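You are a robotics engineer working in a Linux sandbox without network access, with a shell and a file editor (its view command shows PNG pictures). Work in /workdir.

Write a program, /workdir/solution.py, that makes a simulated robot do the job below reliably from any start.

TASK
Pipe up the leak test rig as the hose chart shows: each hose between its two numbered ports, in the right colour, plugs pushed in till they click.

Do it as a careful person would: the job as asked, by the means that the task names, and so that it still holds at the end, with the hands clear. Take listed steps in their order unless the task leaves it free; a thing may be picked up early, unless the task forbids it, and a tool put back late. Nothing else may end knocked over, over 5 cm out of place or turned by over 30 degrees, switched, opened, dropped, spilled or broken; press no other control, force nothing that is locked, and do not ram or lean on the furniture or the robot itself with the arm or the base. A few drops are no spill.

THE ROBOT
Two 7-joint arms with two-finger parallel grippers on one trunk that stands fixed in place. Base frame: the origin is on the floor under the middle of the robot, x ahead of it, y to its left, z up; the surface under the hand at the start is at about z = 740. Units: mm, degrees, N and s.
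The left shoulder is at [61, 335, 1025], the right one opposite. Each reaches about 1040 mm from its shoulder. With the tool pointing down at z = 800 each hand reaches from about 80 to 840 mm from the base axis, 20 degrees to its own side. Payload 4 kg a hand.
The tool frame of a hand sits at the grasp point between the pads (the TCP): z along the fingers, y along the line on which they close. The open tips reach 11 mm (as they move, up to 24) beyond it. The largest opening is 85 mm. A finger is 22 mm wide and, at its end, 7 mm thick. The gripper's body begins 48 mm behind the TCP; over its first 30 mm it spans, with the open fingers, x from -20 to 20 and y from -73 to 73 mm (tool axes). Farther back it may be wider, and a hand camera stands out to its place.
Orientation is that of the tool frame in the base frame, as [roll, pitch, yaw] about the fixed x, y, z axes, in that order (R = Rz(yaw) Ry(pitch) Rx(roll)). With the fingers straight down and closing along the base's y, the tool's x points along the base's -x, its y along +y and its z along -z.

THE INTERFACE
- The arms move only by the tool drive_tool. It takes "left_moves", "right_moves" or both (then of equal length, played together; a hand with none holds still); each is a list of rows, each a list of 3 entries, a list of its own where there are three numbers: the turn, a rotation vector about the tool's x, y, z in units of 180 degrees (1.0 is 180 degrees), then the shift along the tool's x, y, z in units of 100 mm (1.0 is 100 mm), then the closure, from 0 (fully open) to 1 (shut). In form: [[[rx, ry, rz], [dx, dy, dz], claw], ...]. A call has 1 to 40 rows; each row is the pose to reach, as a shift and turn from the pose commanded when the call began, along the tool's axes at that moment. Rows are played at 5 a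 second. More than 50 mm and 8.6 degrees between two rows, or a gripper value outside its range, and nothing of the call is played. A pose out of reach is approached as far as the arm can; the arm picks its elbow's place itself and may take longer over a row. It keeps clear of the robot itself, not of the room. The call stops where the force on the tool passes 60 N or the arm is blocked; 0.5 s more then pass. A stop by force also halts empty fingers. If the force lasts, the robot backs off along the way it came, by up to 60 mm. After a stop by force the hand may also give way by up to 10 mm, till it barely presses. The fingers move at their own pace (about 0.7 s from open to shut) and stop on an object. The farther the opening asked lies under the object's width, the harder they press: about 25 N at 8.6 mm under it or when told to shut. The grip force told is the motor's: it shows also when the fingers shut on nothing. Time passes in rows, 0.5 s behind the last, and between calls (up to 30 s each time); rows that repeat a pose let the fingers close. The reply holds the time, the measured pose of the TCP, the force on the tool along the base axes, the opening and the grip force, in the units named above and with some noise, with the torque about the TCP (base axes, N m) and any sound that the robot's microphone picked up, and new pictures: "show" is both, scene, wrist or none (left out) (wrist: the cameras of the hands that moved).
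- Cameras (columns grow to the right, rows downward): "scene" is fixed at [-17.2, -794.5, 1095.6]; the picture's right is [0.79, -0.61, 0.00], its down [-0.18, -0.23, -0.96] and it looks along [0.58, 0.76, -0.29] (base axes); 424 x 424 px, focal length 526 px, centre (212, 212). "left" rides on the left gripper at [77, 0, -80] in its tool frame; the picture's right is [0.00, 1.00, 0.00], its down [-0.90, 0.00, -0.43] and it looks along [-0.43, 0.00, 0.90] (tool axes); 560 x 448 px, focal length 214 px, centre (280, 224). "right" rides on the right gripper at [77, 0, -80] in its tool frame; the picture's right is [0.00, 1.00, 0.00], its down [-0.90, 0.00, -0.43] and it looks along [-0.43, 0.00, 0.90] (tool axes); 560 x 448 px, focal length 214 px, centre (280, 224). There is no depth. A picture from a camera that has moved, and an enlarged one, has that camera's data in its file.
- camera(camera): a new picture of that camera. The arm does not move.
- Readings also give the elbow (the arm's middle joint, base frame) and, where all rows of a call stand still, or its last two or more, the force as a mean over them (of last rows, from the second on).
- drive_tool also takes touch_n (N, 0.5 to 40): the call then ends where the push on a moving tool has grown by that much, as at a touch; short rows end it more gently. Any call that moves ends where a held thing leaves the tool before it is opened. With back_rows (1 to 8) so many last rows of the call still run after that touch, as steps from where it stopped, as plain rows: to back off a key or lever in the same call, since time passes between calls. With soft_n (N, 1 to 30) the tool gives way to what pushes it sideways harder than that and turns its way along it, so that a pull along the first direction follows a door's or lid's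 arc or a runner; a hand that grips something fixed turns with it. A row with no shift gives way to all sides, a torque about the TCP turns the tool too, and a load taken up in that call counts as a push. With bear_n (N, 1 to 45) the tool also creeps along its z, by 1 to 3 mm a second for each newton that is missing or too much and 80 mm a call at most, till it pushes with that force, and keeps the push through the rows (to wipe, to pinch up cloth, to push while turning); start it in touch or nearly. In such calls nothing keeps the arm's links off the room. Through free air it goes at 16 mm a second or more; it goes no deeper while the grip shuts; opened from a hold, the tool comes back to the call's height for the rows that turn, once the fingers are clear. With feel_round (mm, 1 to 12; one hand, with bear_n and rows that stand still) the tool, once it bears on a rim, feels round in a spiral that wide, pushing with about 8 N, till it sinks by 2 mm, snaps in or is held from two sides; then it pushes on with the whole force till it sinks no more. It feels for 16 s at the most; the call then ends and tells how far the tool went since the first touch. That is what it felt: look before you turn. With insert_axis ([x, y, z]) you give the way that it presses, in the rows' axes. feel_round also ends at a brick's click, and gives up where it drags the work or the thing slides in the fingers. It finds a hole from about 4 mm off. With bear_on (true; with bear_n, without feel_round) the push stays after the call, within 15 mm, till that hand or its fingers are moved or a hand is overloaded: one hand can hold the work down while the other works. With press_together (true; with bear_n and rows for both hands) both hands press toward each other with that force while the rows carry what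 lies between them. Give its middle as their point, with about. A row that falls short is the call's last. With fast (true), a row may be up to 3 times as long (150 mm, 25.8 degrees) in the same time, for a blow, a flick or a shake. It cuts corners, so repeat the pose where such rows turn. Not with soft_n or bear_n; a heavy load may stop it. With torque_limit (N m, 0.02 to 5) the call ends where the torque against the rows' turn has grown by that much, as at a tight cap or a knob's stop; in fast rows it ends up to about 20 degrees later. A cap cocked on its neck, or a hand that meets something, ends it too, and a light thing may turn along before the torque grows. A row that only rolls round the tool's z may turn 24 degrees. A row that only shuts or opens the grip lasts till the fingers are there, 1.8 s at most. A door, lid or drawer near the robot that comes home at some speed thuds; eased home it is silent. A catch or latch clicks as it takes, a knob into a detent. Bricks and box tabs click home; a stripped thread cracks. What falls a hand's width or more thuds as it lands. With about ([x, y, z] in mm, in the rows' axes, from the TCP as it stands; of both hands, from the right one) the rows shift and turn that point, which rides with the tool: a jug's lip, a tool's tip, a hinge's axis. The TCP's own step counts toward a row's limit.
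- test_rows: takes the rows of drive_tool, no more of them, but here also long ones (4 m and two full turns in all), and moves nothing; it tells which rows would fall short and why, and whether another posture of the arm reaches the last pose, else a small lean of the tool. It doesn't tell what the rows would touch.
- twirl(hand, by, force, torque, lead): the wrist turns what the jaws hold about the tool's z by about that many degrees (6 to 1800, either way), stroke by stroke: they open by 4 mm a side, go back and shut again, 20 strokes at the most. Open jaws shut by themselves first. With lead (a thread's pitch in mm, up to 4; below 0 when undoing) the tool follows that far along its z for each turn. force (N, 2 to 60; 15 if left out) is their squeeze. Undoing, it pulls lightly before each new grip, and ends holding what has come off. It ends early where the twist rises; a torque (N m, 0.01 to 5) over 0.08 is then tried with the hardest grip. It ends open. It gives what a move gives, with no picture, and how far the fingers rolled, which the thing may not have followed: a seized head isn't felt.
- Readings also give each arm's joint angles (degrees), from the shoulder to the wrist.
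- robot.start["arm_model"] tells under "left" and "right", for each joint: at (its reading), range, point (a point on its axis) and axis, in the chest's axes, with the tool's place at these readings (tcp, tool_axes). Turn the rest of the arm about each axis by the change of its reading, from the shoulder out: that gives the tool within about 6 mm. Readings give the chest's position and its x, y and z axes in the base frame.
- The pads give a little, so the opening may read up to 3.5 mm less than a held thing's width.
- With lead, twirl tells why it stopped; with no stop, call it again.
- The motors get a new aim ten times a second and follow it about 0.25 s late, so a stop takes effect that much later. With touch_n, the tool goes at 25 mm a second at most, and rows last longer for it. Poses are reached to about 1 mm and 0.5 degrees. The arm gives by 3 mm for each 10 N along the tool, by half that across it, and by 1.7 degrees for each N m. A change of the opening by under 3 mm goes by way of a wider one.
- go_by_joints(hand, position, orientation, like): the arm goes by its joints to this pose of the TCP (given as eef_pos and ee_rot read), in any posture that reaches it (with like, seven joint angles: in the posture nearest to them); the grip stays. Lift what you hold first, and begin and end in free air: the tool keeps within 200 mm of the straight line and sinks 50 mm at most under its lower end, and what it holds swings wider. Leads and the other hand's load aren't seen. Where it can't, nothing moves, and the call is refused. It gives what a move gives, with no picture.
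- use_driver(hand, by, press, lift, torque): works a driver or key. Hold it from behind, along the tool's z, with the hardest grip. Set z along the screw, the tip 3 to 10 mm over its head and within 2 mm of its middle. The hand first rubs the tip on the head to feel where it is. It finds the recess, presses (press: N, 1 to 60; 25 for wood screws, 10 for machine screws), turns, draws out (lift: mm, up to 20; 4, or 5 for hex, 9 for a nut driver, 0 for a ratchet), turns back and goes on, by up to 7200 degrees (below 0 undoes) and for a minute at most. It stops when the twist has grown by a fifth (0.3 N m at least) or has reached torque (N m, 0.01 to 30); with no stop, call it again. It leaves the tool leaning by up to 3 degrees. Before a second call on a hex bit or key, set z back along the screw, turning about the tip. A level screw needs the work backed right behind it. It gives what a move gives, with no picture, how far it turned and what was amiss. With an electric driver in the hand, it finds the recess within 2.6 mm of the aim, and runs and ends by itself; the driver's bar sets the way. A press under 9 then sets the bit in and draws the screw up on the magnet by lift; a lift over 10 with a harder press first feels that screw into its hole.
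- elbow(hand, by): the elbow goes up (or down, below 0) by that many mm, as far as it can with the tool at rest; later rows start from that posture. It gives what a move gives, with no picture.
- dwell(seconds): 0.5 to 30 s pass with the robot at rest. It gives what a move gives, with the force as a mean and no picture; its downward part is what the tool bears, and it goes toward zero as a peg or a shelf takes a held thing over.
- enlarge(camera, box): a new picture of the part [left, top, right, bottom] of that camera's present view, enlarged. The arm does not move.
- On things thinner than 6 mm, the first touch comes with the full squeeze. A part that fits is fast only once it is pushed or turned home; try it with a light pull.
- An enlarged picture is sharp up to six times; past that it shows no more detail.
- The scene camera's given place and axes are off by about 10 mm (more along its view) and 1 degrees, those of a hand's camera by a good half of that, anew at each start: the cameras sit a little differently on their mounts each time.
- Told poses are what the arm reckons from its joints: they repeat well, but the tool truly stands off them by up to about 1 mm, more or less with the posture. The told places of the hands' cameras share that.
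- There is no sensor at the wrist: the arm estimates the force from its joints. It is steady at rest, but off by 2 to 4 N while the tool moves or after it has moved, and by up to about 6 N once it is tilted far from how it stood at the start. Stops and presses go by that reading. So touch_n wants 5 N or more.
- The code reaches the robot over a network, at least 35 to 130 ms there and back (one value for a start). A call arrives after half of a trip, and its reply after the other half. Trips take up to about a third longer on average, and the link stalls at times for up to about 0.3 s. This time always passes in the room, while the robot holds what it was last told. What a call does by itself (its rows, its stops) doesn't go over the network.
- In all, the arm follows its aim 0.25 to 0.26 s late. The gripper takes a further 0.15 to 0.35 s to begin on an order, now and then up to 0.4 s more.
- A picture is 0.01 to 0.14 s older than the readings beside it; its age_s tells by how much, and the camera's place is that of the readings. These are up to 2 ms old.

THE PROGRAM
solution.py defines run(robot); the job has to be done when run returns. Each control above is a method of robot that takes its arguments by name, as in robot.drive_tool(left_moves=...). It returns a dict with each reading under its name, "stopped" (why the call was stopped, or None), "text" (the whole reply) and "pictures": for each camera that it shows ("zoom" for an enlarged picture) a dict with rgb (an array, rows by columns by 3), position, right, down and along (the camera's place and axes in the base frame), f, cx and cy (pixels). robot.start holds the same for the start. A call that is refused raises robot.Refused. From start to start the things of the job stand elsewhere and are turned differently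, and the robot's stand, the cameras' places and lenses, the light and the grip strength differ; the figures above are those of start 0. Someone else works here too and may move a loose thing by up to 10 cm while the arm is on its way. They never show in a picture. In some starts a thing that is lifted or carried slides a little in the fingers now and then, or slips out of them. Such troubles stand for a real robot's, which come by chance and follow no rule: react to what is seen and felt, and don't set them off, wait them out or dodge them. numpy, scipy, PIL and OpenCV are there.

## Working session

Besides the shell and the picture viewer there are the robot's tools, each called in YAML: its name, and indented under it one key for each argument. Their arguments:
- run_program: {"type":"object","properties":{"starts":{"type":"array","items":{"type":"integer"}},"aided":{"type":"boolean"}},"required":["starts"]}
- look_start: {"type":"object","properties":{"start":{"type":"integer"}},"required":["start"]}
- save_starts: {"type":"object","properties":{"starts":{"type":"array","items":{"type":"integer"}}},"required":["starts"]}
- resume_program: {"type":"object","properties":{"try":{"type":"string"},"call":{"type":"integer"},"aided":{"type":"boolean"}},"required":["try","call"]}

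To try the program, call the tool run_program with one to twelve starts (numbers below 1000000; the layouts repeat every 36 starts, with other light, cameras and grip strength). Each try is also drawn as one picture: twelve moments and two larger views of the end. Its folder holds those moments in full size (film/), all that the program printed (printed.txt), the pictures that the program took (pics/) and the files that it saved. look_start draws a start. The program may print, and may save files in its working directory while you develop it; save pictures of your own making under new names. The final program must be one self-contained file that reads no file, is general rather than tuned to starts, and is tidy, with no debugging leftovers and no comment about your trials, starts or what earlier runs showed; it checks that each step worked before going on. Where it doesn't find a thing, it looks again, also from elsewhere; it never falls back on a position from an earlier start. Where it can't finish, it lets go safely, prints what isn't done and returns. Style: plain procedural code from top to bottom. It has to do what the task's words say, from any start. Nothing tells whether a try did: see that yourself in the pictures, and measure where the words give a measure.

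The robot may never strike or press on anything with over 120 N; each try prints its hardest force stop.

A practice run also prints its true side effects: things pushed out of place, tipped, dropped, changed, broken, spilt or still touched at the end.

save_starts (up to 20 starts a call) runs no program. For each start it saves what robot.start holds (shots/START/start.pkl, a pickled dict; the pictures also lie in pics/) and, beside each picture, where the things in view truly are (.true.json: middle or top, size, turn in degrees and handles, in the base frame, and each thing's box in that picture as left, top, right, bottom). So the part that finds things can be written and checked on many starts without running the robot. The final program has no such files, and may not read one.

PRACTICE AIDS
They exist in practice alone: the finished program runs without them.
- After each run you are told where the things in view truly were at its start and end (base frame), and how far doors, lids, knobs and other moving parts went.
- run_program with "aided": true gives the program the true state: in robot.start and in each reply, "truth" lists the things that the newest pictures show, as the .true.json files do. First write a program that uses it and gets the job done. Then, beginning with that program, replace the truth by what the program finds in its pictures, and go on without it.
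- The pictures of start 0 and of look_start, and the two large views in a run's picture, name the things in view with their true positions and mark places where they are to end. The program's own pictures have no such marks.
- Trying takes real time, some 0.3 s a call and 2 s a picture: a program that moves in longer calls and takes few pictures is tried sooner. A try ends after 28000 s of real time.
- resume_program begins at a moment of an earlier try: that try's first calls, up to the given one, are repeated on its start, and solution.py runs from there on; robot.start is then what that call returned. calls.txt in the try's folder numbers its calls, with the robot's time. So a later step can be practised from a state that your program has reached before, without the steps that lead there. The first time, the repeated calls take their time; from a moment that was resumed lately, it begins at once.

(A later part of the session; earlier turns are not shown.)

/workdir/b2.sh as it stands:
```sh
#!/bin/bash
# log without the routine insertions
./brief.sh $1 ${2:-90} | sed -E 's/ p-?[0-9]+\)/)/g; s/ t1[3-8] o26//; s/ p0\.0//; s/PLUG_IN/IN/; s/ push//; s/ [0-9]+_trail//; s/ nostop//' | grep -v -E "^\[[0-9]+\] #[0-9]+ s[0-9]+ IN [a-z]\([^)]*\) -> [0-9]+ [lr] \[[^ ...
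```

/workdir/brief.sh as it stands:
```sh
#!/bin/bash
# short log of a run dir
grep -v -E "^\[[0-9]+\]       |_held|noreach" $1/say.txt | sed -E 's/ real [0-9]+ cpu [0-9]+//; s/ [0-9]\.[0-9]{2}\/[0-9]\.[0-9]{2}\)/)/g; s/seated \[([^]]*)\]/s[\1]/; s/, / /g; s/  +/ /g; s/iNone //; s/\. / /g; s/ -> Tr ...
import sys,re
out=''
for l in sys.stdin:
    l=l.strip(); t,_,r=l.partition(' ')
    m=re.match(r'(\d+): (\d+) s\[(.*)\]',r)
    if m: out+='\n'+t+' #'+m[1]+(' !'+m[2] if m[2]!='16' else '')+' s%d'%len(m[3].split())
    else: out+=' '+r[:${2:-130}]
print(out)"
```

run_program:
  starts: [145,146,147,149,150,151,154,155,156,158,159,160]

```text
start 145: the program ran to its end; ended at 1525 s after 1475 calls; force stops 0; side effects: none; picture: runs/028_start145/film.png
truly, at the start (base frame, mm): yellow hose middle [388.0, 253.0, 744.0]; yellow hose plug middle [488.0, 306.0, 748.0], turned -74.0 degrees; yellow hose plug middle [501.0, 262.0, 748.0], turned -74.0 degrees; yellow hose middle [423.0, 154.0, 744.0]; yellow hose plug middle [528.0, 112.0, 748.0], turned -124.0 degrees; yellow hose plug middle [503.0, 73.0, 748.0], turned -124.0 degrees; blue hose middle [467.0, 272.0, 754.0]; blue hose plug middle [575.0, 249.0, 748.0], turned -112.0 degrees; blue hose plug middle [558.0, 206.0, 748.0], turned -111.0 degrees; blue hose middle [474.0, 30.0, 744.0]; blue hose plug middle [586.0, 61.0, 748.0], turned -93.0 degrees; blue hose plug middle [584.0, 15.0, 748.0], turned -93.0 degrees; blue hose middle [485.0, -240.0, 744.0]; blue hose plug middle [585.0, -186.0, 748.0], turned -74.0 degrees; blue hose plug middle [599.0, -230.0, 748.0], turned -74.0 degrees; red hose middle [438.0, -70.0, 744.0]
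truly, at the end (base frame, mm): yellow hose middle [520.0, 238.0, 760.0]; yellow hose plug middle [630.0, 194.0, 769.0], turned 90.0 degrees; yellow hose plug middle [630.0, 283.0, 770.0], turned 90.0 degrees; yellow hose middle [520.0, 196.0, 760.0]; yellow hose plug middle [630.0, 241.0, 770.0], turned -90.0 degrees; yellow hose plug middle [630.0, 152.0, 770.0], turned -90.0 degrees; blue hose middle [637.0, 164.0, 793.0]; blue hose middle [528.0, 15.0, 756.0]; blue hose plug middle [630.0, 109.0, 770.0], turned -89.0 degrees; blue hose plug middle [630.0, -68.0, 770.0], turned -91.0 degrees; blue hose middle [520.0, 19.0, 759.0]; blue hose plug middle [630.0, 63.0, 770.0], turned -90.0 degrees; blue hose plug middle [630.0, -26.0, 770.0], turned -90.0 degrees; red hose middle [306.0, -63.0, 743.0]; red hose plug middle [416.0, -29.0, 748.0], turned -86.0 degrees; red hose plug middle [419.0, -84.0, 748.0], turned -88.0 degrees
Not done: no hose is made between ports 7 and 10 (blue), 11 and 14 (red), 12 and 15 (red), 13 and 16 (red)

start 146: the program ran to its end; ended at 1126 s after 922 calls; force stops 0; side effects: none; picture: runs/028_start146/film.png
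truly, at the start (base frame, mm): yellow hose middle [474.0, 404.0, 744.0]; yellow hose plug middle [587.0, 393.0, 748.0], turned -107.0 degrees; yellow hose plug middle [574.0, 349.0, 748.0], turned -107.0 degrees; yellow hose middle [471.0, 192.0, 744.0]; yellow hose plug middle [585.0, 200.0, 748.0], turned -98.0 degrees; yellow hose plug middle [579.0, 154.0, 748.0], turned -98.0 degrees; blue hose middle [558.0, 189.0, 746.0]; blue hose plug middle [662.0, 212.0, 748.0], turned -77.0 degrees; blue hose plug middle [672.0, 167.0, 748.0], turned -77.0 degrees; blue hose middle [533.0, 75.0, 744.0]; blue hose plug middle [643.0, 103.0, 748.0], turned -87.0 degrees; blue hose plug middle [645.0, 57.0, 748.0], turned -87.0 degrees; blue hose middle [561.0, -55.0, 751.0]; blue hose plug middle [656.0, 2.0, 749.0], turned -67.0 degrees; blue hose plug middle [664.0, -12.0, 748.0], turned -59.0 degrees; red hose middle [587.0, -56.0, 744.0]
truly, at the end (base frame, mm): yellow hose middle [620.0, 338.0, 756.0]; yellow hose plug middle [730.0, 382.0, 770.0], turned -90.0 degrees; yellow hose plug middle [730.0, 294.0, 770.0], turned -90.0 degrees; yellow hose middle [620.0, 297.0, 759.0]; yellow hose plug middle [730.0, 341.0, 770.0], turned -90.0 degrees; yellow hose plug middle [730.0, 252.0, 770.0], turned -90.0 degrees; blue hose middle [623.0, 136.0, 759.0]; blue hose plug middle [730.0, 162.0, 770.0], turned -90.0 degrees; blue hose plug middle [730.0, 74.0, 770.0], turned -90.0 degrees; blue hose middle [627.0, 121.0, 756.0]; blue hose plug middle [730.0, 209.0, 770.0], turned -89.0 degrees; blue hose plug middle [730.0, 32.0, 770.0], turned -91.0 degrees; blue hose middle [622.0, 52.0, 760.0]; blue hose plug middle [730.0, 115.0, 770.0], turned -90.0 degrees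; blue hose plug middle [730.0, -15.0, 770.0], turned -90.0 degrees; red hose middle [623.0, -126.0, 756.0]
All hoses are plugged in as the chart shows.

start 147: the program ran to its end; ended at 1009 s after 781 calls; force stops 0; side effects: none; picture: runs/028_start147/film.png
truly, at the start (base frame, mm): yellow hose middle [437.0, 312.0, 744.0]; yellow hose plug middle [537.0, 366.0, 748.0], turned -73.0 degrees; yellow hose plug middle [551.0, 322.0, 748.0], turned -73.0 degrees; yellow hose middle [485.0, 76.0, 746.0]; yellow hose plug middle [553.0, 169.0, 748.0], turned -47.0 degrees; yellow hose plug middle [587.0, 126.0, 748.0], turned -52.0 degrees; blue hose middle [522.0, 247.0, 744.0]; blue hose plug middle [634.0, 269.0, 748.0], turned -90.0 degrees; blue hose plug middle [633.0, 223.0, 748.0], turned -90.0 degrees; blue hose middle [444.0, 45.0, 748.0]; blue hose plug middle [559.0, 65.0, 748.0], turned -93.0 degrees; blue hose plug middle [551.0, 1.0, 748.0], turned -100.0 degrees; blue hose middle [522.0, -112.0, 744.0]; blue hose plug middle [634.0, -133.0, 748.0], turned -112.0 degrees; blue hose plug middle [616.0, -176.0, 748.0], turned -112.0 degrees; red hose middle [546.0, -87.0, 751.0]
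truly, at the end (base frame, mm): yellow hose middle [570.0, 288.0, 757.0]; yellow hose plug middle [680.0, 332.0, 770.0], turned -90.0 degrees; yellow hose plug middle [680.0, 244.0, 770.0], turned -90.0 degrees; yellow hose middle [570.0, 247.0, 758.0]; yellow hose plug middle [680.0, 290.0, 770.0], turned -90.0 degrees; yellow hose plug middle [680.0, 202.0, 770.0], turned -90.0 degrees; blue hose middle [572.0, 1.0, 761.0]; blue hose plug middle [680.0, 65.0, 770.0], turned -89.0 degrees; blue hose plug middle [680.0, -65.0, 770.0], turned -90.0 degrees; blue hose middle [577.0, 70.0, 756.0]; blue hose plug middle [680.0, 159.0, 770.0], turned -88.0 degrees; blue hose plug middle [680.0, -18.0, 770.0], turned -91.0 degrees; blue hose middle [570.0, 68.0, 758.0]; blue hose plug middle [680.0, 112.0, 770.0], turned -90.0 degrees; blue hose plug middle [680.0, 24.0, 770.0], turned -90.0 degrees; red hose middle [573.0, -259.0, 760.0]
All hoses are plugged in as the chart shows.

start 149: the program ran to its end; ended at 1078 s after 838 calls; force stops 0; side effects: none; picture: runs/028_start149/film.png
truly, at the start (base frame, mm): yellow hose middle [551.0, 515.0, 744.0]; yellow hose plug middle [663.0, 495.0, 748.0], turned -112.0 degrees; yellow hose plug middle [646.0, 452.0, 748.0], turned -112.0 degrees; yellow hose middle [523.0, 281.0, 744.0]; yellow hose plug middle [635.0, 260.0, 748.0], turned -112.0 degrees; yellow hose plug middle [618.0, 217.0, 748.0], turned -112.0 degrees; blue hose middle [443.0, 393.0, 744.0]; blue hose plug middle [551.0, 360.0, 748.0], turned -119.0 degrees; blue hose plug middle [529.0, 319.0, 748.0], turned -119.0 degrees; blue hose middle [460.0, 100.0, 744.0]; blue hose plug middle [557.0, 158.0, 748.0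], turned -71.0 degrees; blue hose plug middle [572.0, 115.0, 748.0], turned -70.0 degrees; blue hose middle [484.0, -16.0, 744.0]; blue hose plug middle [596.0, -36.0, 748.0], turned -112.0 degrees; blue hose plug middle [579.0, -79.0, 748.0], turned -112.0 degrees; red hose middle [536.0, 134.0, 747.0]
truly, at the end (base frame, mm): yellow hose middle [570.0, 388.0, 756.0]; yellow hose plug middle [680.0, 432.0, 770.0], turned -90.0 degrees; yellow hose plug middle [680.0, 344.0, 770.0], turned -90.0 degrees; yellow hose middle [570.0, 346.0, 759.0]; yellow hose plug middle [680.0, 390.0, 770.0], turned -90.0 degrees; yellow hose plug middle [680.0, 302.0, 770.0], turned -90.0 degrees; blue hose middle [570.0, 167.0, 760.0]; blue hose plug middle [680.0, 124.0, 770.0], turned 90.0 degrees; blue hose plug middle [680.0, 212.0, 770.0], turned 90.0 degrees; blue hose middle [577.0, 171.0, 756.0]; blue hose plug middle [680.0, 259.0, 770.0], turned -89.0 degrees; blue hose plug middle [680.0, 82.0, 770.0], turned -91.0 degrees; blue hose middle [572.0, 101.0, 761.0]; blue hose plug middle [680.0, 165.0, 770.0], turned -89.0 degrees; blue hose plug middle [680.0, 35.0, 770.0], turned -91.0 degrees; red hose middle [574.0, -167.0, 761.0]
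All hoses are plugged in as the chart shows.

start 150: the program ran to its end; ended at 843 s after 653 calls; force stops 0; side effects: none; picture: runs/028_start150/film.png
truly, at the start (base frame, mm): yellow hose middle [421.0, 379.0, 744.0]; yellow hose plug middle [535.0, 367.0, 748.0], turned -108.0 degrees; yellow hose plug middle [520.0, 323.0, 748.0], turned -108.0 degrees; yellow hose middle [452.0, 133.0, 744.0]; yellow hose plug middle [562.0, 163.0, 748.0], turned -87.0 degrees; yellow hose plug middle [565.0, 117.0, 748.0], turned -87.0 degrees; blue hose middle [488.0, 224.0, 744.0]; blue hose plug middle [598.0, 255.0, 748.0], turned -86.0 degrees; blue hose plug middle [601.0, 209.0, 748.0], turned -86.0 degrees; blue hose middle [455.0, 56.0, 744.0]; blue hose plug middle [568.0, 59.0, 748.0], turned -100.0 degrees; blue hose plug middle [560.0, 14.0, 748.0], turned -100.0 degrees; blue hose middle [455.0, -175.0, 744.0]; blue hose plug middle [557.0, -126.0, 748.0], turned -76.0 degrees; blue hose plug middle [568.0, -171.0, 748.0], turned -76.0 degrees; red hose middle [533.0, -6.0, 744.0]
truly, at the end (base frame, mm): yellow hose middle [570.0, 288.0, 757.0]; yellow hose plug middle [680.0, 332.0, 770.0], turned -90.0 degrees; yellow hose plug middle [680.0, 244.0, 770.0], turned -90.0 degrees; yellow hose middle [570.0, 246.0, 758.0]; yellow hose plug middle [680.0, 290.0, 770.0], turned -90.0 degrees; yellow hose plug middle [680.0, 202.0, 770.0], turned -90.0 degrees; blue hose middle [570.0, 68.0, 759.0]; blue hose plug middle [680.0, 112.0, 770.0], turned -90.0 degrees; blue hose plug middle [680.0, 24.0, 770.0], turned -90.0 degrees; blue hose middle [577.0, 71.0, 756.0]; blue hose plug middle [680.0, 159.0, 770.0],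 turned -88.0 degrees; blue hose plug middle [680.0, -18.0, 770.0], turned -91.0 degrees; blue hose middle [572.0, 1.0, 761.0]; blue hose plug middle [680.0, 65.0, 770.0], turned -90.0 degrees; blue hose plug middle [680.0, -65.0, 770.0], turned -91.0 degrees; red hose middle [577.0, -281.0, 761.0]
All hoses are plugged in as the chart shows.

start 151: the program ran to its end; ended at 895 s after 712 calls; force stops 0; side effects: none; picture: runs/028_start151/film.png
truly, at the start (base frame, mm): yellow hose middle [370.0, 255.0, 744.0]; yellow hose plug middle [483.0, 269.0, 748.0], turned -94.0 degrees; yellow hose plug middle [480.0, 223.0, 748.0], turned -94.0 degrees; yellow hose middle [368.0, 9.0, 744.0]; yellow hose plug middle [478.0, 39.0, 748.0], turned -86.0 degrees; yellow hose plug middle [481.0, -7.0, 748.0], turned -86.0 degrees; blue hose middle [453.0, 68.0, 744.0]; blue hose plug middle [559.0, 95.0, 748.0], turned -79.0 degrees; blue hose plug middle [567.0, 50.0, 748.0], turned -79.0 degrees; blue hose middle [456.0, -60.0, 744.0]; blue hose plug middle [568.0, -38.0, 748.0], turned -91.0 degrees; blue hose plug middle [567.0, -84.0, 748.0], turned -91.0 degrees; blue hose middle [377.0, -245.0, 744.0]; blue hose plug middle [488.0, -220.0, 748.0], turned -89.0 degrees; blue hose plug middle [489.0, -266.0, 748.0], turned -89.0 degrees; red hose middle [472.0, -156.0, 744.0]
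truly, at the end (base frame, mm): yellow hose middle [520.0, 188.0, 756.0]; yellow hose plug middle [629.0, 233.0, 769.0], turned -89.0 degrees; yellow hose plug middle [630.0, 144.0, 770.0], turned -90.0 degrees; yellow hose middle [520.0, 146.0, 759.0]; yellow hose plug middle [630.0, 191.0, 770.0], turned -90.0 degrees; yellow hose plug middle [630.0, 102.0, 770.0], turned -90.0 degrees; blue hose middle [521.0, -21.0, 758.0]; blue hose plug middle [630.0, 13.0, 770.0], turned -90.0 degrees; blue hose plug middle [630.0, -76.0, 770.0], turned -90.0 degrees; blue hose middle [527.0, -29.0, 756.0]; blue hose plug middle [630.0, 59.0, 770.0], turned -89.0 degrees; blue hose plug middle [630.0, -118.0, 770.0], turned -91.0 degrees; blue hose middle [522.0, -98.0, 762.0]; blue hose plug middle [630.0, -34.0, 770.0], turned -90.0 degrees; blue hose plug middle [630.0, -165.0, 770.0], turned -91.0 degrees; red hose middle [522.0, -320.0, 758.0]
All hoses are plugged in as the chart shows.

start 154: the program ran to its end; ended at 979 s after 754 calls; force stops 0; side effects: none; picture: runs/028_start154/film.png
truly, at the start (base frame, mm): yellow hose middle [500.0, 389.0, 744.0]; yellow hose plug middle [605.0, 432.0, 748.0], turned -79.0 degrees; yellow hose plug middle [614.0, 387.0, 748.0], turned -79.0 degrees; yellow hose middle [472.0, 149.0, 744.0]; yellow hose plug middle [582.0, 167.0, 748.0], turned -91.0 degrees; yellow hose plug middle [584.0, 148.0, 748.0], turned -80.0 degrees; blue hose middle [537.0, 261.0, 744.0]; blue hose plug middle [644.0, 301.0, 748.0], turned -79.0 degrees; blue hose plug middle [648.0, 267.0, 748.0], turned -74.0 degrees; blue hose middle [538.0, 208.0, 746.0]; blue hose plug middle [651.0, 211.0, 748.0],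 turned -100.0 degrees; blue hose plug middle [645.0, 170.0, 748.0], turned -98.0 degrees; blue hose middle [551.0, -71.0, 744.0]; blue hose plug middle [665.0, -68.0, 748.0], turned -100.0 degrees; blue hose plug middle [657.0, -113.0, 748.0], turned -100.0 degrees; red hose middle [566.0, 28.0, 744.0]
truly, at the end (base frame, mm): yellow hose middle [620.0, 339.0, 757.0]; yellow hose plug middle [730.0, 383.0, 770.0], turned -90.0 degrees; yellow hose plug middle [730.0, 294.0, 770.0], turned -90.0 degrees; yellow hose middle [620.0, 296.0, 759.0]; yellow hose plug middle [730.0, 341.0, 770.0], turned -90.0 degrees; yellow hose plug middle [730.0, 251.0, 770.0], turned -90.0 degrees; blue hose middle [622.0, 50.0, 761.0]; blue hose plug middle [730.0, 115.0, 770.0], turned -90.0 degrees; blue hose plug middle [730.0, -15.0, 770.0], turned -90.0 degrees; blue hose middle [627.0, 121.0, 756.0]; blue hose plug middle [730.0, 209.0, 770.0], turned -89.0 degrees; blue hose plug middle [730.0, 32.0, 770.0], turned -91.0 degrees; blue hose middle [620.0, 118.0, 759.0]; blue hose plug middle [730.0, 162.0, 770.0], turned -90.0 degrees; blue hose plug middle [730.0, 73.0, 770.0], turned -90.0 degrees; red hose middle [622.0, -214.0, 761.0]
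All hoses are plugged in as the chart shows.

start 155: the program ran to its end; ended at 852 s after 652 calls; force stops 0; side effects: none; picture: runs/028_start155/film.png
truly, at the start (base frame, mm): yellow hose middle [513.0, 449.0, 744.0]; yellow hose plug middle [626.0, 442.0, 748.0], turned -105.0 degrees; yellow hose plug middle [614.0, 398.0, 748.0], turned -105.0 degrees; yellow hose middle [498.0, 159.0, 744.0]; yellow hose plug middle [589.0, 228.0, 748.0], turned -65.0 degrees; yellow hose plug middle [609.0, 187.0, 748.0], turned -65.0 degrees; blue hose middle [574.0, 285.0, 744.0]; blue hose plug middle [670.0, 346.0, 748.0], turned -69.0 degrees; blue hose plug middle [687.0, 303.0, 748.0], turned -69.0 degrees; blue hose middle [512.0, 74.0, 744.0]; blue hose plug middle [619.0, 111.0, 748.0], turned -83.0 degrees; blue hose plug middle [625.0, 65.0, 748.0], turned -83.0 degrees; blue hose middle [539.0, -120.0, 744.0]; blue hose plug middle [647.0, -84.0, 748.0], turned -83.0 degrees; blue hose plug middle [652.0, -129.0, 748.0], turned -83.0 degrees; red hose middle [508.0, 3.0, 744.0]
truly, at the end (base frame, mm): yellow hose middle [620.0, 338.0, 757.0]; yellow hose plug middle [730.0, 382.0, 770.0], turned -90.0 degrees; yellow hose plug middle [730.0, 294.0, 770.0], turned -90.0 degrees; yellow hose middle [620.0, 296.0, 759.0]; yellow hose plug middle [730.0, 341.0, 770.0], turned -90.0 degrees; yellow hose plug middle [730.0, 251.0, 770.0], turned -90.0 degrees; blue hose middle [620.0, 118.0, 759.0]; blue hose plug middle [730.0, 162.0, 770.0], turned -90.0 degrees; blue hose plug middle [730.0, 74.0, 770.0], turned -90.0 degrees; blue hose middle [627.0, 121.0, 756.0]; blue hose plug middle [730.0, 209.0, 770.0], turned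 -89.0 degrees; blue hose plug middle [730.0, 32.0, 770.0], turned -91.0 degrees; blue hose middle [622.0, 51.0, 762.0]; blue hose plug middle [730.0, 115.0, 770.0], turned -89.0 degrees; blue hose plug middle [730.0, -15.0, 770.0], turned -91.0 degrees; red hose middle [622.0, -170.0, 759.0]
All hoses are plugged in as the chart shows.

start 156: the program ran to its end; ended at 1263 s after 981 calls; force stops 0; side effects: none; picture: runs/028_start156/film.png
truly, at the start (base frame, mm): yellow hose middle [458.0, 207.0, 748.0]; yellow hose plug middle [515.0, 304.0, 748.0], turned -41.0 degrees; yellow hose plug middle [537.0, 285.0, 748.0], turned -34.0 degrees; yellow hose middle [426.0, 91.0, 744.0]; yellow hose plug middle [540.0, 87.0, 748.0], turned -104.0 degrees; yellow hose plug middle [529.0, 42.0, 748.0], turned -104.0 degrees; blue hose middle [453.0, 158.0, 747.0]; blue hose plug middle [556.0, 126.0, 749.0], turned -117.0 degrees; blue hose plug middle [563.0, 150.0, 748.0], turned -86.0 degrees; blue hose middle [477.0, -56.0, 744.0]; blue hose plug middle [590.0, -44.0, 748.0], turned -96.0 degrees; blue hose plug middle [586.0, -90.0, 748.0], turned -96.0 degrees; blue hose middle [457.0, -262.0, 744.0]; blue hose plug middle [570.0, -245.0, 748.0], turned -93.0 degrees; blue hose plug middle [567.0, -291.0, 748.0], turned -93.0 degrees; red hose middle [402.0, -108.0, 744.0]
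truly, at the end (base frame, mm): yellow hose middle [519.0, 145.0, 768.0]; yellow hose plug middle [630.0, 102.0, 769.0], turned 90.0 degrees; yellow hose plug middle [630.0, 191.0, 770.0], turned 90.0 degrees; yellow hose middle [535.0, 215.0, 771.0]; yellow hose plug middle [629.0, 145.0, 770.0], turned -93.0 degrees; yellow hose plug middle [630.0, 232.0, 770.0], turned -88.0 degrees; blue hose middle [520.0, -33.0, 760.0]; blue hose plug middle [630.0, -76.0, 770.0], turned 90.0 degrees; blue hose plug middle [630.0, 12.0, 770.0], turned 91.0 degrees; blue hose middle [527.0, -29.0, 756.0]; blue hose plug middle [630.0, 59.0, 770.0], turned -89.0 degrees; blue hose plug middle [630.0, -118.0, 770.0], turned -91.0 degrees; blue hose middle [522.0, -98.0, 761.0]; blue hose plug middle [630.0, -34.0, 770.0], turned -90.0 degrees; blue hose plug middle [630.0, -165.0, 770.0], turned -90.0 degrees; red hose middle [522.0, -320.0, 757.0]
All hoses are plugged in as the chart shows.

start 158: the program ran to its end; ended at 1040 s after 804 calls; force stops 0; side effects: none; picture: runs/028_start158/film.png
truly, at the start (base frame, mm): yellow hose middle [426.0, 361.0, 744.0]; yellow hose plug middle [538.0, 343.0, 748.0], turned -111.0 degrees; yellow hose plug middle [522.0, 300.0, 748.0], turned -111.0 degrees; yellow hose middle [382.0, 115.0, 747.0]; yellow hose plug middle [496.0, 115.0, 748.0], turned -102.0 degrees; yellow hose plug middle [488.0, 74.0, 748.0], turned -100.0 degrees; blue hose middle [369.0, 174.0, 746.0]; blue hose plug middle [474.0, 221.0, 748.0], turned -77.0 degrees; blue hose plug middle [479.0, 184.0, 749.0], turned -71.0 degrees; blue hose middle [389.0, 21.0, 744.0]; blue hose plug middle [502.0, 22.0, 748.0], turned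 -101.0 degrees; blue hose plug middle [493.0, -23.0, 748.0], turned -101.0 degrees; blue hose middle [336.0, -223.0, 744.0]; blue hose plug middle [433.0, -164.0, 748.0], turned -70.0 degrees; blue hose plug middle [449.0, -207.0, 748.0], turned -70.0 degrees; red hose middle [372.0, -88.0, 744.0]
truly, at the end (base frame, mm): yellow hose middle [470.0, 197.0, 759.0]; yellow hose plug middle [580.0, 241.0, 770.0], turned -90.0 degrees; yellow hose plug middle [580.0, 152.0, 770.0], turned -91.0 degrees; yellow hose middle [470.0, 238.0, 761.0]; yellow hose plug middle [580.0, 194.0, 770.0], turned 90.0 degrees; yellow hose plug middle [580.0, 283.0, 770.0], turned 90.0 degrees; blue hose middle [470.0, 18.0, 759.0]; blue hose plug middle [580.0, 62.0, 770.0], turned -89.0 degrees; blue hose plug middle [580.0, -26.0, 770.0], turned -90.0 degrees; blue hose middle [477.0, 21.0, 756.0]; blue hose plug middle [580.0, 109.0, 770.0], turned -89.0 degrees; blue hose plug middle [580.0, -68.0, 770.0], turned -91.0 degrees; blue hose middle [472.0, -49.0, 761.0]; blue hose plug middle [580.0, 16.0, 770.0], turned -89.0 degrees; blue hose plug middle [580.0, -115.0, 770.0], turned -90.0 degrees; red hose middle [472.0, -271.0, 759.0]
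All hoses are plugged in as the chart shows.

start 159: the program ran to its end; ended at 1013 s after 781 calls; force stops 0; side effects: none; picture: runs/028_start159/film.png
truly, at the start (base frame, mm): yellow hose middle [431.0, 269.0, 744.0]; yellow hose plug middle [536.0, 313.0, 748.0], turned -79.0 degrees; yellow hose plug middle [545.0, 268.0, 748.0], turned -79.0 degrees; yellow hose middle [418.0, 44.0, 746.0]; yellow hose plug middle [529.0, 14.0, 749.0], turned 88.0 degrees; yellow hose plug middle [530.0, 72.0, 749.0], turned 91.0 degrees; blue hose middle [431.0, 135.0, 744.0]; blue hose plug middle [514.0, 214.0, 748.0], turned -59.0 degrees; blue hose plug middle [541.0, 169.0, 748.0], turned -61.0 degrees; blue hose middle [479.0, -19.0, 744.0]; blue hose plug middle [590.0, 5.0, 748.0], turned -88.0 degrees; blue hose plug middle [591.0, -39.0, 748.0], turned -89.0 degrees; blue hose middle [417.0, -204.0, 746.0]; blue hose plug middle [528.0, -198.0, 748.0], turned -98.0 degrees; blue hose plug middle [528.0, -223.0, 748.0], turned -91.0 degrees; red hose middle [409.0, -156.0, 746.0]
truly, at the end (base frame, mm): yellow hose middle [520.0, 239.0, 757.0]; yellow hose plug middle [630.0, 283.0, 770.0], turned -90.0 degrees; yellow hose plug middle [630.0, 194.0, 770.0], turned -90.0 degrees; yellow hose middle [520.0, 196.0, 763.0]; yellow hose plug middle [630.0, 152.0, 770.0], turned 90.0 degrees; yellow hose plug middle [630.0, 241.0, 770.0], turned 90.0 degrees; blue hose middle [520.0, 18.0, 759.0]; blue hose plug middle [630.0, 63.0, 770.0], turned -90.0 degrees; blue hose plug middle [630.0, -26.0, 770.0], turned -90.0 degrees; blue hose middle [527.0, 21.0, 756.0]; blue hose plug middle [630.0, 109.0, 770.0], turned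 -88.0 degrees; blue hose plug middle [630.0, -68.0, 770.0], turned -91.0 degrees; blue hose middle [522.0, -49.0, 762.0]; blue hose plug middle [630.0, 16.0, 770.0], turned -90.0 degrees; blue hose plug middle [630.0, -115.0, 770.0], turned -91.0 degrees; red hose middle [522.0, -314.0, 765.0]
All hoses are plugged in as the chart shows.

start 160: the program ran to its end; ended at 949 s after 738 calls; force stops 0; side effects: none; picture: runs/028_start160/film.png
truly, at the start (base frame, mm): yellow hose middle [505.0, 293.0, 746.0]; yellow hose plug middle [616.0, 314.0, 748.0], turned -90.0 degrees; yellow hose plug middle [617.0, 285.0, 748.0], turned -83.0 degrees; yellow hose middle [536.0, 76.0, 744.0]; yellow hose plug middle [645.0, 109.0, 748.0], turned -85.0 degrees; yellow hose plug middle [649.0, 64.0, 748.0], turned -85.0 degrees; blue hose middle [487.0, 230.0, 744.0]; blue hose plug middle [585.0, 180.0, 748.0], turned -129.0 degrees; blue hose plug middle [577.0, 163.0, 748.0], turned -117.0 degrees; blue hose middle [512.0, 8.0, 744.0]; blue hose plug middle [625.0, 23.0, 748.0], turned -94.0 degrees; blue hose plug middle [622.0, -23.0, 748.0], turned -94.0 degrees; blue hose middle [412.0, -162.0, 744.0]; blue hose plug middle [524.0, -146.0, 748.0], turned -94.0 degrees; blue hose plug middle [522.0, -191.0, 748.0], turned -93.0 degrees; red hose middle [524.0, -111.0, 745.0]
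truly, at the end (base frame, mm): yellow hose middle [570.0, 238.0, 757.0]; yellow hose plug middle [680.0, 282.0, 770.0], turned -90.0 degrees; yellow hose plug middle [680.0, 193.0, 770.0], turned -90.0 degrees; yellow hose middle [570.0, 196.0, 758.0]; yellow hose plug middle [680.0, 240.0, 770.0], turned -90.0 degrees; yellow hose plug middle [680.0, 152.0, 770.0], turned -91.0 degrees; blue hose middle [572.0, -49.0, 761.0]; blue hose plug middle [680.0, 15.0, 770.0], turned -89.0 degrees; blue hose plug middle [680.0, -115.0, 770.0], turned -91.0 degrees; blue hose middle [577.0, 21.0, 756.0]; blue hose plug middle [680.0, 109.0, 770.0], turned -89.0 degrees; blue hose plug middle [680.0, -68.0, 770.0], turned -91.0 degrees; blue hose middle [570.0, 18.0, 759.0]; blue hose plug middle [680.0, 62.0, 770.0], turned -90.0 degrees; blue hose plug middle [680.0, -26.0, 770.0], turned -90.0 degrees; red hose middle [588.0, -234.0, 763.0]
All hoses are plugged in as the chart shows.
```

```bash
cd /workdir; ./b2.sh runs/028_start145 200 | tail -150
```

```text
 CAL 16 [642.9 -48.5 770.7] [0.03 -0.03 0.03 -0.0 0.0 -0.02 0.01 -0.2 7.09 -2.37 0.31 0.18 0.67] [0.26 0.31 0.07 -0.33 0.18 0.45 0.0 -0.42 1.9 -3.65 0.27 0.45 -0.23] UNWIND right [45.0 4.0 64.0 121.0 175.0 -58.0 8.0] -> [-52.0 6.0 -41.0 118.0 5.0 57.0 175.0] True []
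[67] #002 !15 s0
[84] #003 !15 s0
[101] #004 !15 s0 LAY_OUT y(145,309,9 y17) [] l [243 279 4.] i16 y16 t0 o14 r3.7 p18.3 w5.6 to [219 376 36.]
[143] #005 s0 PARK b(51,308,23 y160) b(65,261,20 y161) -> park False LAY_OUT b(51,308,23 y160) b(65,261,20 y161) [] -> lay_out False PARK b(51,308,23 y160) b(65,261,20 y161) -> park False LAY_OUT b(51,308,23 y160) b(65,261,20 y161) [] -> lay_out False IN y(116,370,9 y-6) -> 1 l [119 370 9.] y-6 r20.0 w14.0 S 0.5 F-1
[187] #007 s1 IN y(57,211,11 y-35) -> 3 l [ 60 213 10.] y-31 t24 o26 r3.9 p2.3 w14.0 S 1.8 F-2
[225] #009 !15 s2
[242] #010 !15 s2
[260] #011 !15 s2 LAY_OUT b(32,301,20 y124) [] -> lay_out False IN y(118,162,8 y-35) -> 2 l [120 164 8.] y-35 r10.3 w14.0 x 4.9 F-2 push S 0.1 F-2
[314] #014 !14 s3
[332] #015 !14 s3
[350] #016 !14 s3 IN y(86,161,10 y-47) -> 4 l [ 88 163 9.] y-47 r19.3 w14.0 x 6.3 F-3 push x 5.8 F-2 push x 15.2 F-1 push x 4.8 F-1 push x 14.5 F-2 push x 14.9 F-2 push x 12.4 F-1
[426] #024 !14 s3
[444] #025 !14 s3
[461] #026 !14 s3 IN y(84,173,9 y-40) -> 4 l [ 87 175 9.] y-40 r16.8 w14.0 x 5.8 F-2 push x 5.7 F-4 push x 14.7 F-2 push x 5.5 F-2 push x 14.8 F-2 push x 14.3 F-2 push x 14.4 F-1
[535] #034 !14 s3
[552] #035 !14 s3
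[569] #036 !14 s3 IN y(91,166,9 y-45) -> 4 l [ 93 168 9.] y-45 r19.2 w14.8 x 6.6 F-4 push x 13.5 F-1 push x 15.5 F-3 push x 6.2 F-2 push x 15.4 F-3 push x 15.3 F-2 push x 15.4 F-3
[639] #044 !14 s3
[655] #045 !14 s3
[670] #046 !14 s3 IN y(92,164,9 y-46) -> 4 l [ 94 166 9.] y-46 r19.9 w14.8 S 1.4 F-2
[712] #048 !14 s4
[728] #049 !14 s4
[744] #050 !14 s4 PARK r(100,-52,8 y-4) r(97,-6,9 y-5) r [279 -18 3.] i34 y-97 t30 o20 r4.3 p0.7 w5.2 to [415 -16 38.] trail True
[791] #052 !14 s4
[808] #053 !14 s4
[824] #054 !14 s4 IN b(61,109,9 y-2) -> 5 l [ 64 109 8.] y-2 r10.3 w14.0 S 0.9 F-3
[871] #056 !14 s5
[887] #057 !14 s5
[903] #058 !14 s5 IN b(115,-7,10 y-70) -> 9 r [116 -4 10.] y-70 r19.7 w14.4 S 0.2 F-1
[946] #060 !14 s6
[962] #061 !14 s6
[978] #062 !14 s6 IN b(61,-139,9 y16) -> 6 r [ 64 -140 8.] y16 r10.8 w14.0 S 0.2 F-3
[1027] #064 !14 s7
[1044] #065 !14 s7
[1061] #066 !14 s7 IN b(129,-53,9 y-61) -> 8 r [130 -50 9.] y-61 r15.1 w14.4 S 0.9 F-1
[1102] #068 !14 s8
[1119] #069 !14 s8
[1135] #070 !14 s8
[1151] #071 !14 s8
[1166] #072 !14 s8
[1183] #073 !14 s8
[1199] #074 !14 s8
[1214] #075 !14 s8
[1230] #076 !14 s8
[1246] #077 !14 s8
[1263] #078 !14 s8
[1279] #079 !14 s8
[1296] #080 !14 s8
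[1313] #081 !14 s8
[1329] #082 !14 s8
[1346] #083 !14 s8
[1362] #084 !14 s8
[1378] #085 !14 s8
[1394] #086 !14 s8
[1411] #087 !14 s8
[1427] #088 !14 s8
[1443] #089 !14 s8
[1458] #090 !14 s8
[1475] #091 !14 s8
[1491] #092 !14 s8
[1508] #093 !14 s8
[1524] #094 !14 s8
```

View /workdir/runs/028_start145/film.png

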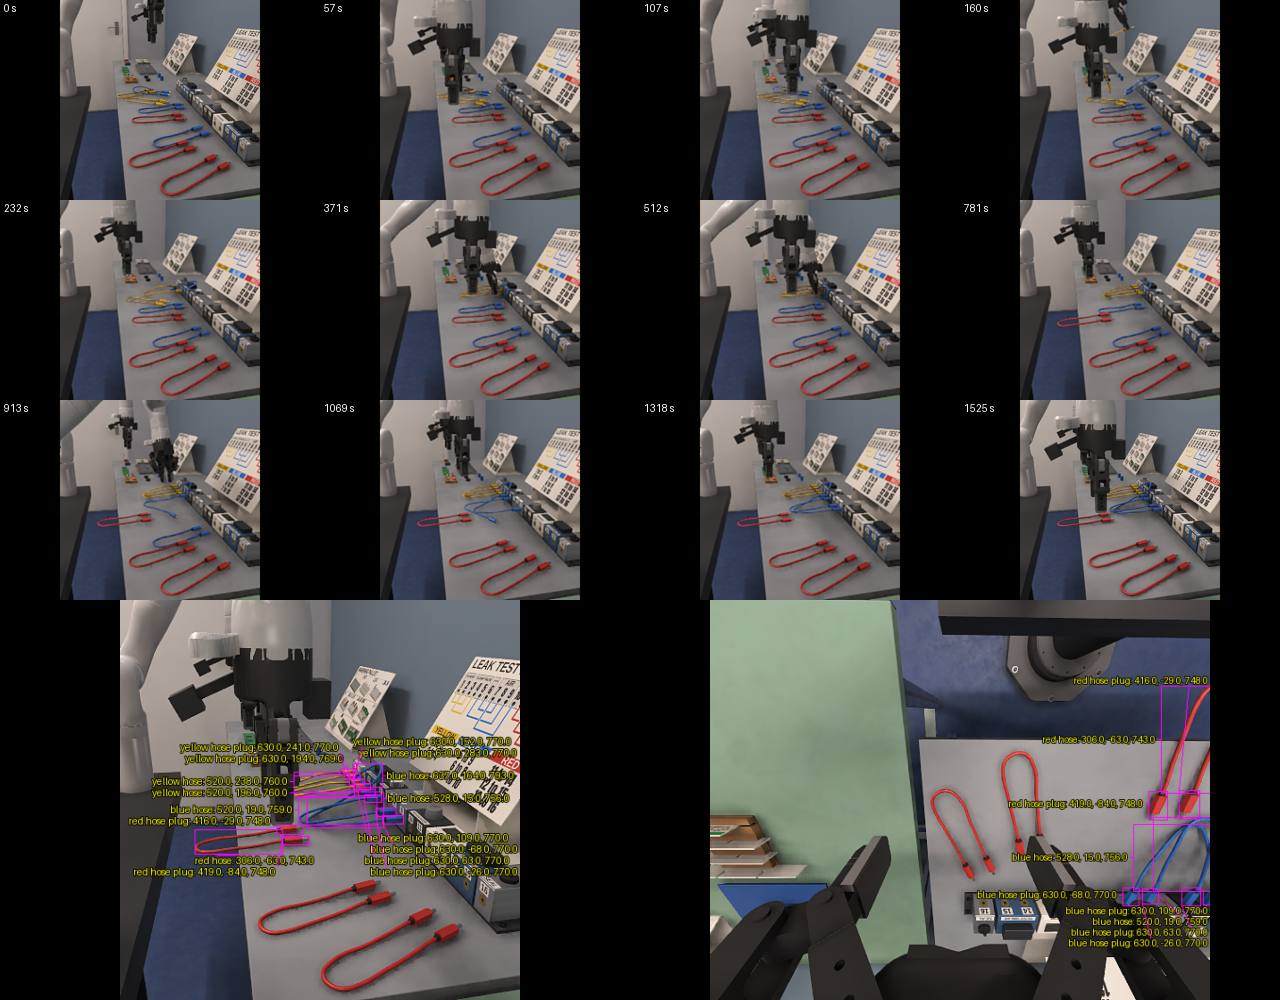

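```bash
cd /workdir; cat tv.py; head -30 runs/028_start145/say.txt | cut -c1-250; python3 tv.py 3 028:145:2,5,9,14,24,70:left
```

```text
"""tv.py cols run/start:n:left[:half] ... -> v/m.png  top views with traces"""
from offl import *
def topview(f,left,half=170,k=1.25,trace=True,back=(-15,430)):
    d=load(f); sc=d['scene']
    c=on_bench(200,left,0)
    vs=[v for v in d['views'] if camera_pose(v)[0][2]>1020] or d['views']
    v=min(vs,key=lambda v:np.linalg.norm((camera_pose(v)[0]-c)[:2]))
    b,l=np.mgrid[back[0]:back[1]:1/k,left+half:left-half:-1/k]
    im=sample(v['rgb'],project(v,on_bench(b[...,None],l[...,None],6)))
    im=np.clip(im[...,::-1]*125,0,255).astype('u1').copy()
    def px(p):
        q=meet_plane(v,project(v,p),(TABLE+6)*UP,UP); B,L,_=bench_place(q); return (int(16*k*(left+half-L)),int(16*k*(B-back[0])))
    if trace:
      for h in sc['hoses']:
        for a in h['points'][::2]:
            col=cv2.applyColorMap(np.uint8([[np.clip((a[2]-740)*5+90,0,255)]]),cv2.COLORMAP_JET)[0,0].tolist()
            cv2.circle(im,px(a),14,(255,255,255) if abs(a[2]-743)<5 else (0,0,0) if a[2]<740 else (0,255,0),-1,cv2.LINE_AA,4)
      for p in sc['plugs']:
        cv2.line(im,px(plug_points(p,-16)),px(plug_points(p,30)),(255,255,255),1,cv2.LINE_AA,4)
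    cv2.putText(im,f.split('/')[1][4:]+' '+f.split('/')[2][:3],(3,im.shape[0]-6),0,0.5,(255,255,255),1)
    return im
if __name__=='__main__':
    ims=[]
    for a in sys.argv[2:]:
        r,s,n,left,*rest=a.split(':')
        for m in n.split(','):
            ims.append(topview(f'runs/{int(r):03d}_start{s}/{int(m):03d}_scene.pkl',float(left),*map(float,rest)))
    mont(ims,'v/m.png',int(sys.argv[1]),1.0)
[26] CAL 16 [642.9 -48.5 770.7] [0.03, -0.03, 0.03, -0.0, 0.0, -0.02, 0.01, -0.2, 7.09, -2.37, 0.31, 0.18, 0.67] [0.26, 0.31, 0.07, -0.33, 0.18, 0.45, 0.0, -0.42, 1.9, -3.65, 0.27, 0.45, -0.23]
[57]   UNWIND right [45.0, 4.0, 64.0, 121.0, 175.0, -58.0, 8.0] -> [-52.0, 6.0, -41.0, 118.0, 5.0, 57.0, 175.0] True []
[67] 002_scene plugs 15 seated [] real 112 cpu 15
[67]       r(89,-325,9 y24 p3 1.25/0.90) r(71,-367,9 y28 p4 1.28/0.85) m52
[67]       r(99,-51,9 y-4 p1 1.35/0.78) r(97,-6,9 y-4 p1 1.30/0.81) m52
[67]       r(132,-267,9 y18 p2 1.21/0.86) r(144,-228,9 y14 p2 1.22/0.74) m53
[67]       b(72,299,9 y-22 p2 1.29/0.89) b(89,256,9 y-22 p2 1.29/0.86) m51
[67]       b(64,63,9 y-3 p1 1.37/0.80) b(60,109,9 y-2 p1 1.33/0.82) m51
[67]       b(49,-183,9 y16 p0 1.26/0.84) b(62,-139,9 y16 p1 1.24/0.78) m51
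[67]       y(143,124,9 y-34 p1 1.29/0.72) y(118,162,9 y-34 p0 1.30/0.67) m13
[67]       y(145,309,9 y16 p-0 1.21/0.73) m0
[84] 003_scene plugs 15 seated [] real 144 cpu 20
[84]       r(100,-52,9 y-4 p2 1.35/0.83) r(97,-6,9 y-3 p2 1.31/0.82) m53
[84]       r(71,-367,9 y27 p2 1.30/0.84) r(89,-325,9 y25 p2 1.27/0.85) m53
[84]       r(132,-267,9 y17 p2 1.24/0.87) r(144,-228,9 y14 p1 1.23/0.81) m56
[84]       b(64,63,9 y-3 p2 1.36/0.88) b(61,109,9 y-3 p1 1.37/0.73) m51
[84]       b(89,256,9 y-22 p2 1.34/0.84) b(73,299,9 y-22 p0 1.28/0.84) m51
[84]       b(49,-183,10 y16 p2 1.20/0.92) b(62,-139,9 y16 p1 1.25/0.86) m52
[84]       y(118,162,9 y-34 p1 1.29/0.67) y(143,124,9 y-34 p-0 1.26/0.66) m15
[84]       y(145,309,9 y16 p0 1.21/0.74) m0
[101] 004_scene plugs 15 seated [] real 173 cpu 24
[101]       r(100,-52,8 y-5 p1 1.33/0.83) r(97,-6,9 y-4 p1 1.31/0.84) m52
[101]       r(71,-368,9 y25 p3 1.25/0.88) r(89,-325,9 y25 p2 1.23/0.84) m54
[101]       r(132,-268,9 y17 p1 1.23/0.84) r(144,-229,9 y13 p3 1.27/0.69) m52
[101]       b(64,63,8 y-3 p2 1.40/0.89) b(61,109,8 y-3 p1 1.37/0.76) m50
[101]       b(73,299,9 y-21 p0 1.29/0.86) b(89,256,9 y-21 p1 1.29/0.85) m51
[101]       b(61,-139,9 y16 p1 1.19/0.83) b(49,-183,9 y16 p1 1.24/0.72) m50
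[101]       y(118,162,9 y-35 p3 1.31/0.69) y(143,124,9 y-34 p0 1.28/0.71) m15
[101]       y(145,309,9 y17 p-0 1.18/0.77) m0
[101] LAY_OUT y(145,309,9 y17 p-0 1.18/0.77) []Traceback (most recent call last):
  File "/workdir/tv.py", line 27, in <module>
    ims.append(topview(f'runs/{int(r):03d}_start{s}/{int(m):03d}_scene.pkl',float(left),*map(float,rest)))
                                                                            ~~~~~^^^^^^
ValueError: could not convert string to float: 'left'
```

```bash
cd /workdir; python3 tv.py 3 028:145:2,5,9,14,24,70:280; sed -n 30,75p runs/028_start145/say.txt | cut -c1-220
```

```text
[101] LAY_OUT y(145,309,9 y17 p-0 1.18/0.77) []
[115]   grip left [243. 279.   4.] i16 yaw 16 tilt 0 open 14 room 3.7 price 18.3 -> True 5.6
[127]   to [219. 376.  36.]
[143] 005_scene plugs 16 seated [] real 266 cpu 29
[143]       b(51,308,23 y160 p-36 1.24/0.85) b(65,261,20 y161 p-29 1.20/0.72) m24
[143]       y(116,370,9 y-6 p1 1.29/0.81) y(120,296,10 y-13 p3 1.25/0.74) m46
[143] PARK b(51,308,23 y160 p-36 1.24/0.85) b(65,261,20 y161 p-29 1.20/0.72)
[143]   -> park False
[143] LAY_OUT b(51,308,23 y160 p-36 1.24/0.85) b(65,261,20 y161 p-29 1.20/0.72) []
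[143]   -> lay_out False
[143] PARK b(51,308,23 y160 p-36 1.24/0.85) b(65,261,20 y161 p-29 1.20/0.72)
[143]   -> park False
[143] LAY_OUT b(51,308,23 y160 p-36 1.24/0.85) b(65,261,20 y161 p-29 1.20/0.72) []
[143]   -> lay_out False
[143] PLUG_IN y(116,370,9 y-6 p1 1.29/0.81) -> 1
[156]   grip left [119. 370.   9.] iNone yaw -6 tilt 16 open 26 room 20.0 price 0.0 -> True 14.0
[168]   006_held shift [-0.7 -0.4 -0.9] turn [-0.3  4.2] sup 0.85 w 14.0
[173]   push S 0.5 F-1 
[187] 007_scene plugs 16 seated [1] real 371 cpu 36
[187]       y#1(out1.5 1.33/0.83) y(57,211,11 y-35 p5 1.28/0.74) m61
[187] PLUG_IN y(57,211,11 y-35 p5 1.28/0.74) -> 3
[201]   grip left [ 60. 213.  10.] iNone yaw -31 tilt 24 open 26 room 3.9 price 2.3 -> True 14.0
[205]   008_held shift [-1.1 -0.3 -1.3] turn [ 2.5 -4. ] sup 0.80 w 14.0
[210]   push S 1.8 F-2 
[225] 009_scene plugs 15 seated [1, 3] real 466 cpu 42
[225]       b(32,301,21 y126 p-30 1.08/0.61) m0
[225]       y#1(out1.5 1.28/0.92) y#3(out2.0 1.08/0.70) m69
[242] 010_scene plugs 15 seated [1, 3] real 504 cpu 49
[242]       b(34,301,23 y126 p-28 1.11/0.50) m0
[242]       y#1(out2.1 1.37/0.94) y#3(out1.8 1.07/0.66) m68
[260] 011_scene plugs 15 seated [1, 3] real 546 cpu 55
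[260]       b(32,301,20 y124 p-35 1.04/0.62) m0
[260]       y#1(out0.8 1.31/0.83) y#3(out1.8 1.05/0.77) m69
[260] LAY_OUT b(32,301,20 y124 p-35 1.04/0.62) []
[260]   -> lay_out False
[260] PLUG_IN y(118,162,8 y-35 p2 1.30/0.74) -> 2
[275]   grip left [120. 164.   8.] iNone yaw -35 tilt 17 open 26 room 10.3 price 0.0 -> True 14.0
[288]   012_held shift [-0.6 -0.4 -0.7] turn [-0.   0.8] sup 0.88 w 14.0
[292]   push x 4.9 F-2 
[293]   013_held shift [0.3 0.2 0.3] turn [0.1 0.1] sup 0.88 w 14.0
[298]   push S 0.1 F-2 
[314] 014_scene plugs 14 seated [1, 2, 3] real 686 cpu 62
[314]       y#2(out2.3 1.24/0.92) y(86,161,9 y-46 p1 1.17/0.78) m20
[332] 015_scene plugs 14 seated [1, 2, 3] real 725 cpu 68
[332]       y#2(out2.6 1.23/0.88) y(86,161,9 y-46 p2 1.14/0.70) m22
[350] 016_scene plugs 14 seated [1, 2, 3] real 769 cpu 73
```

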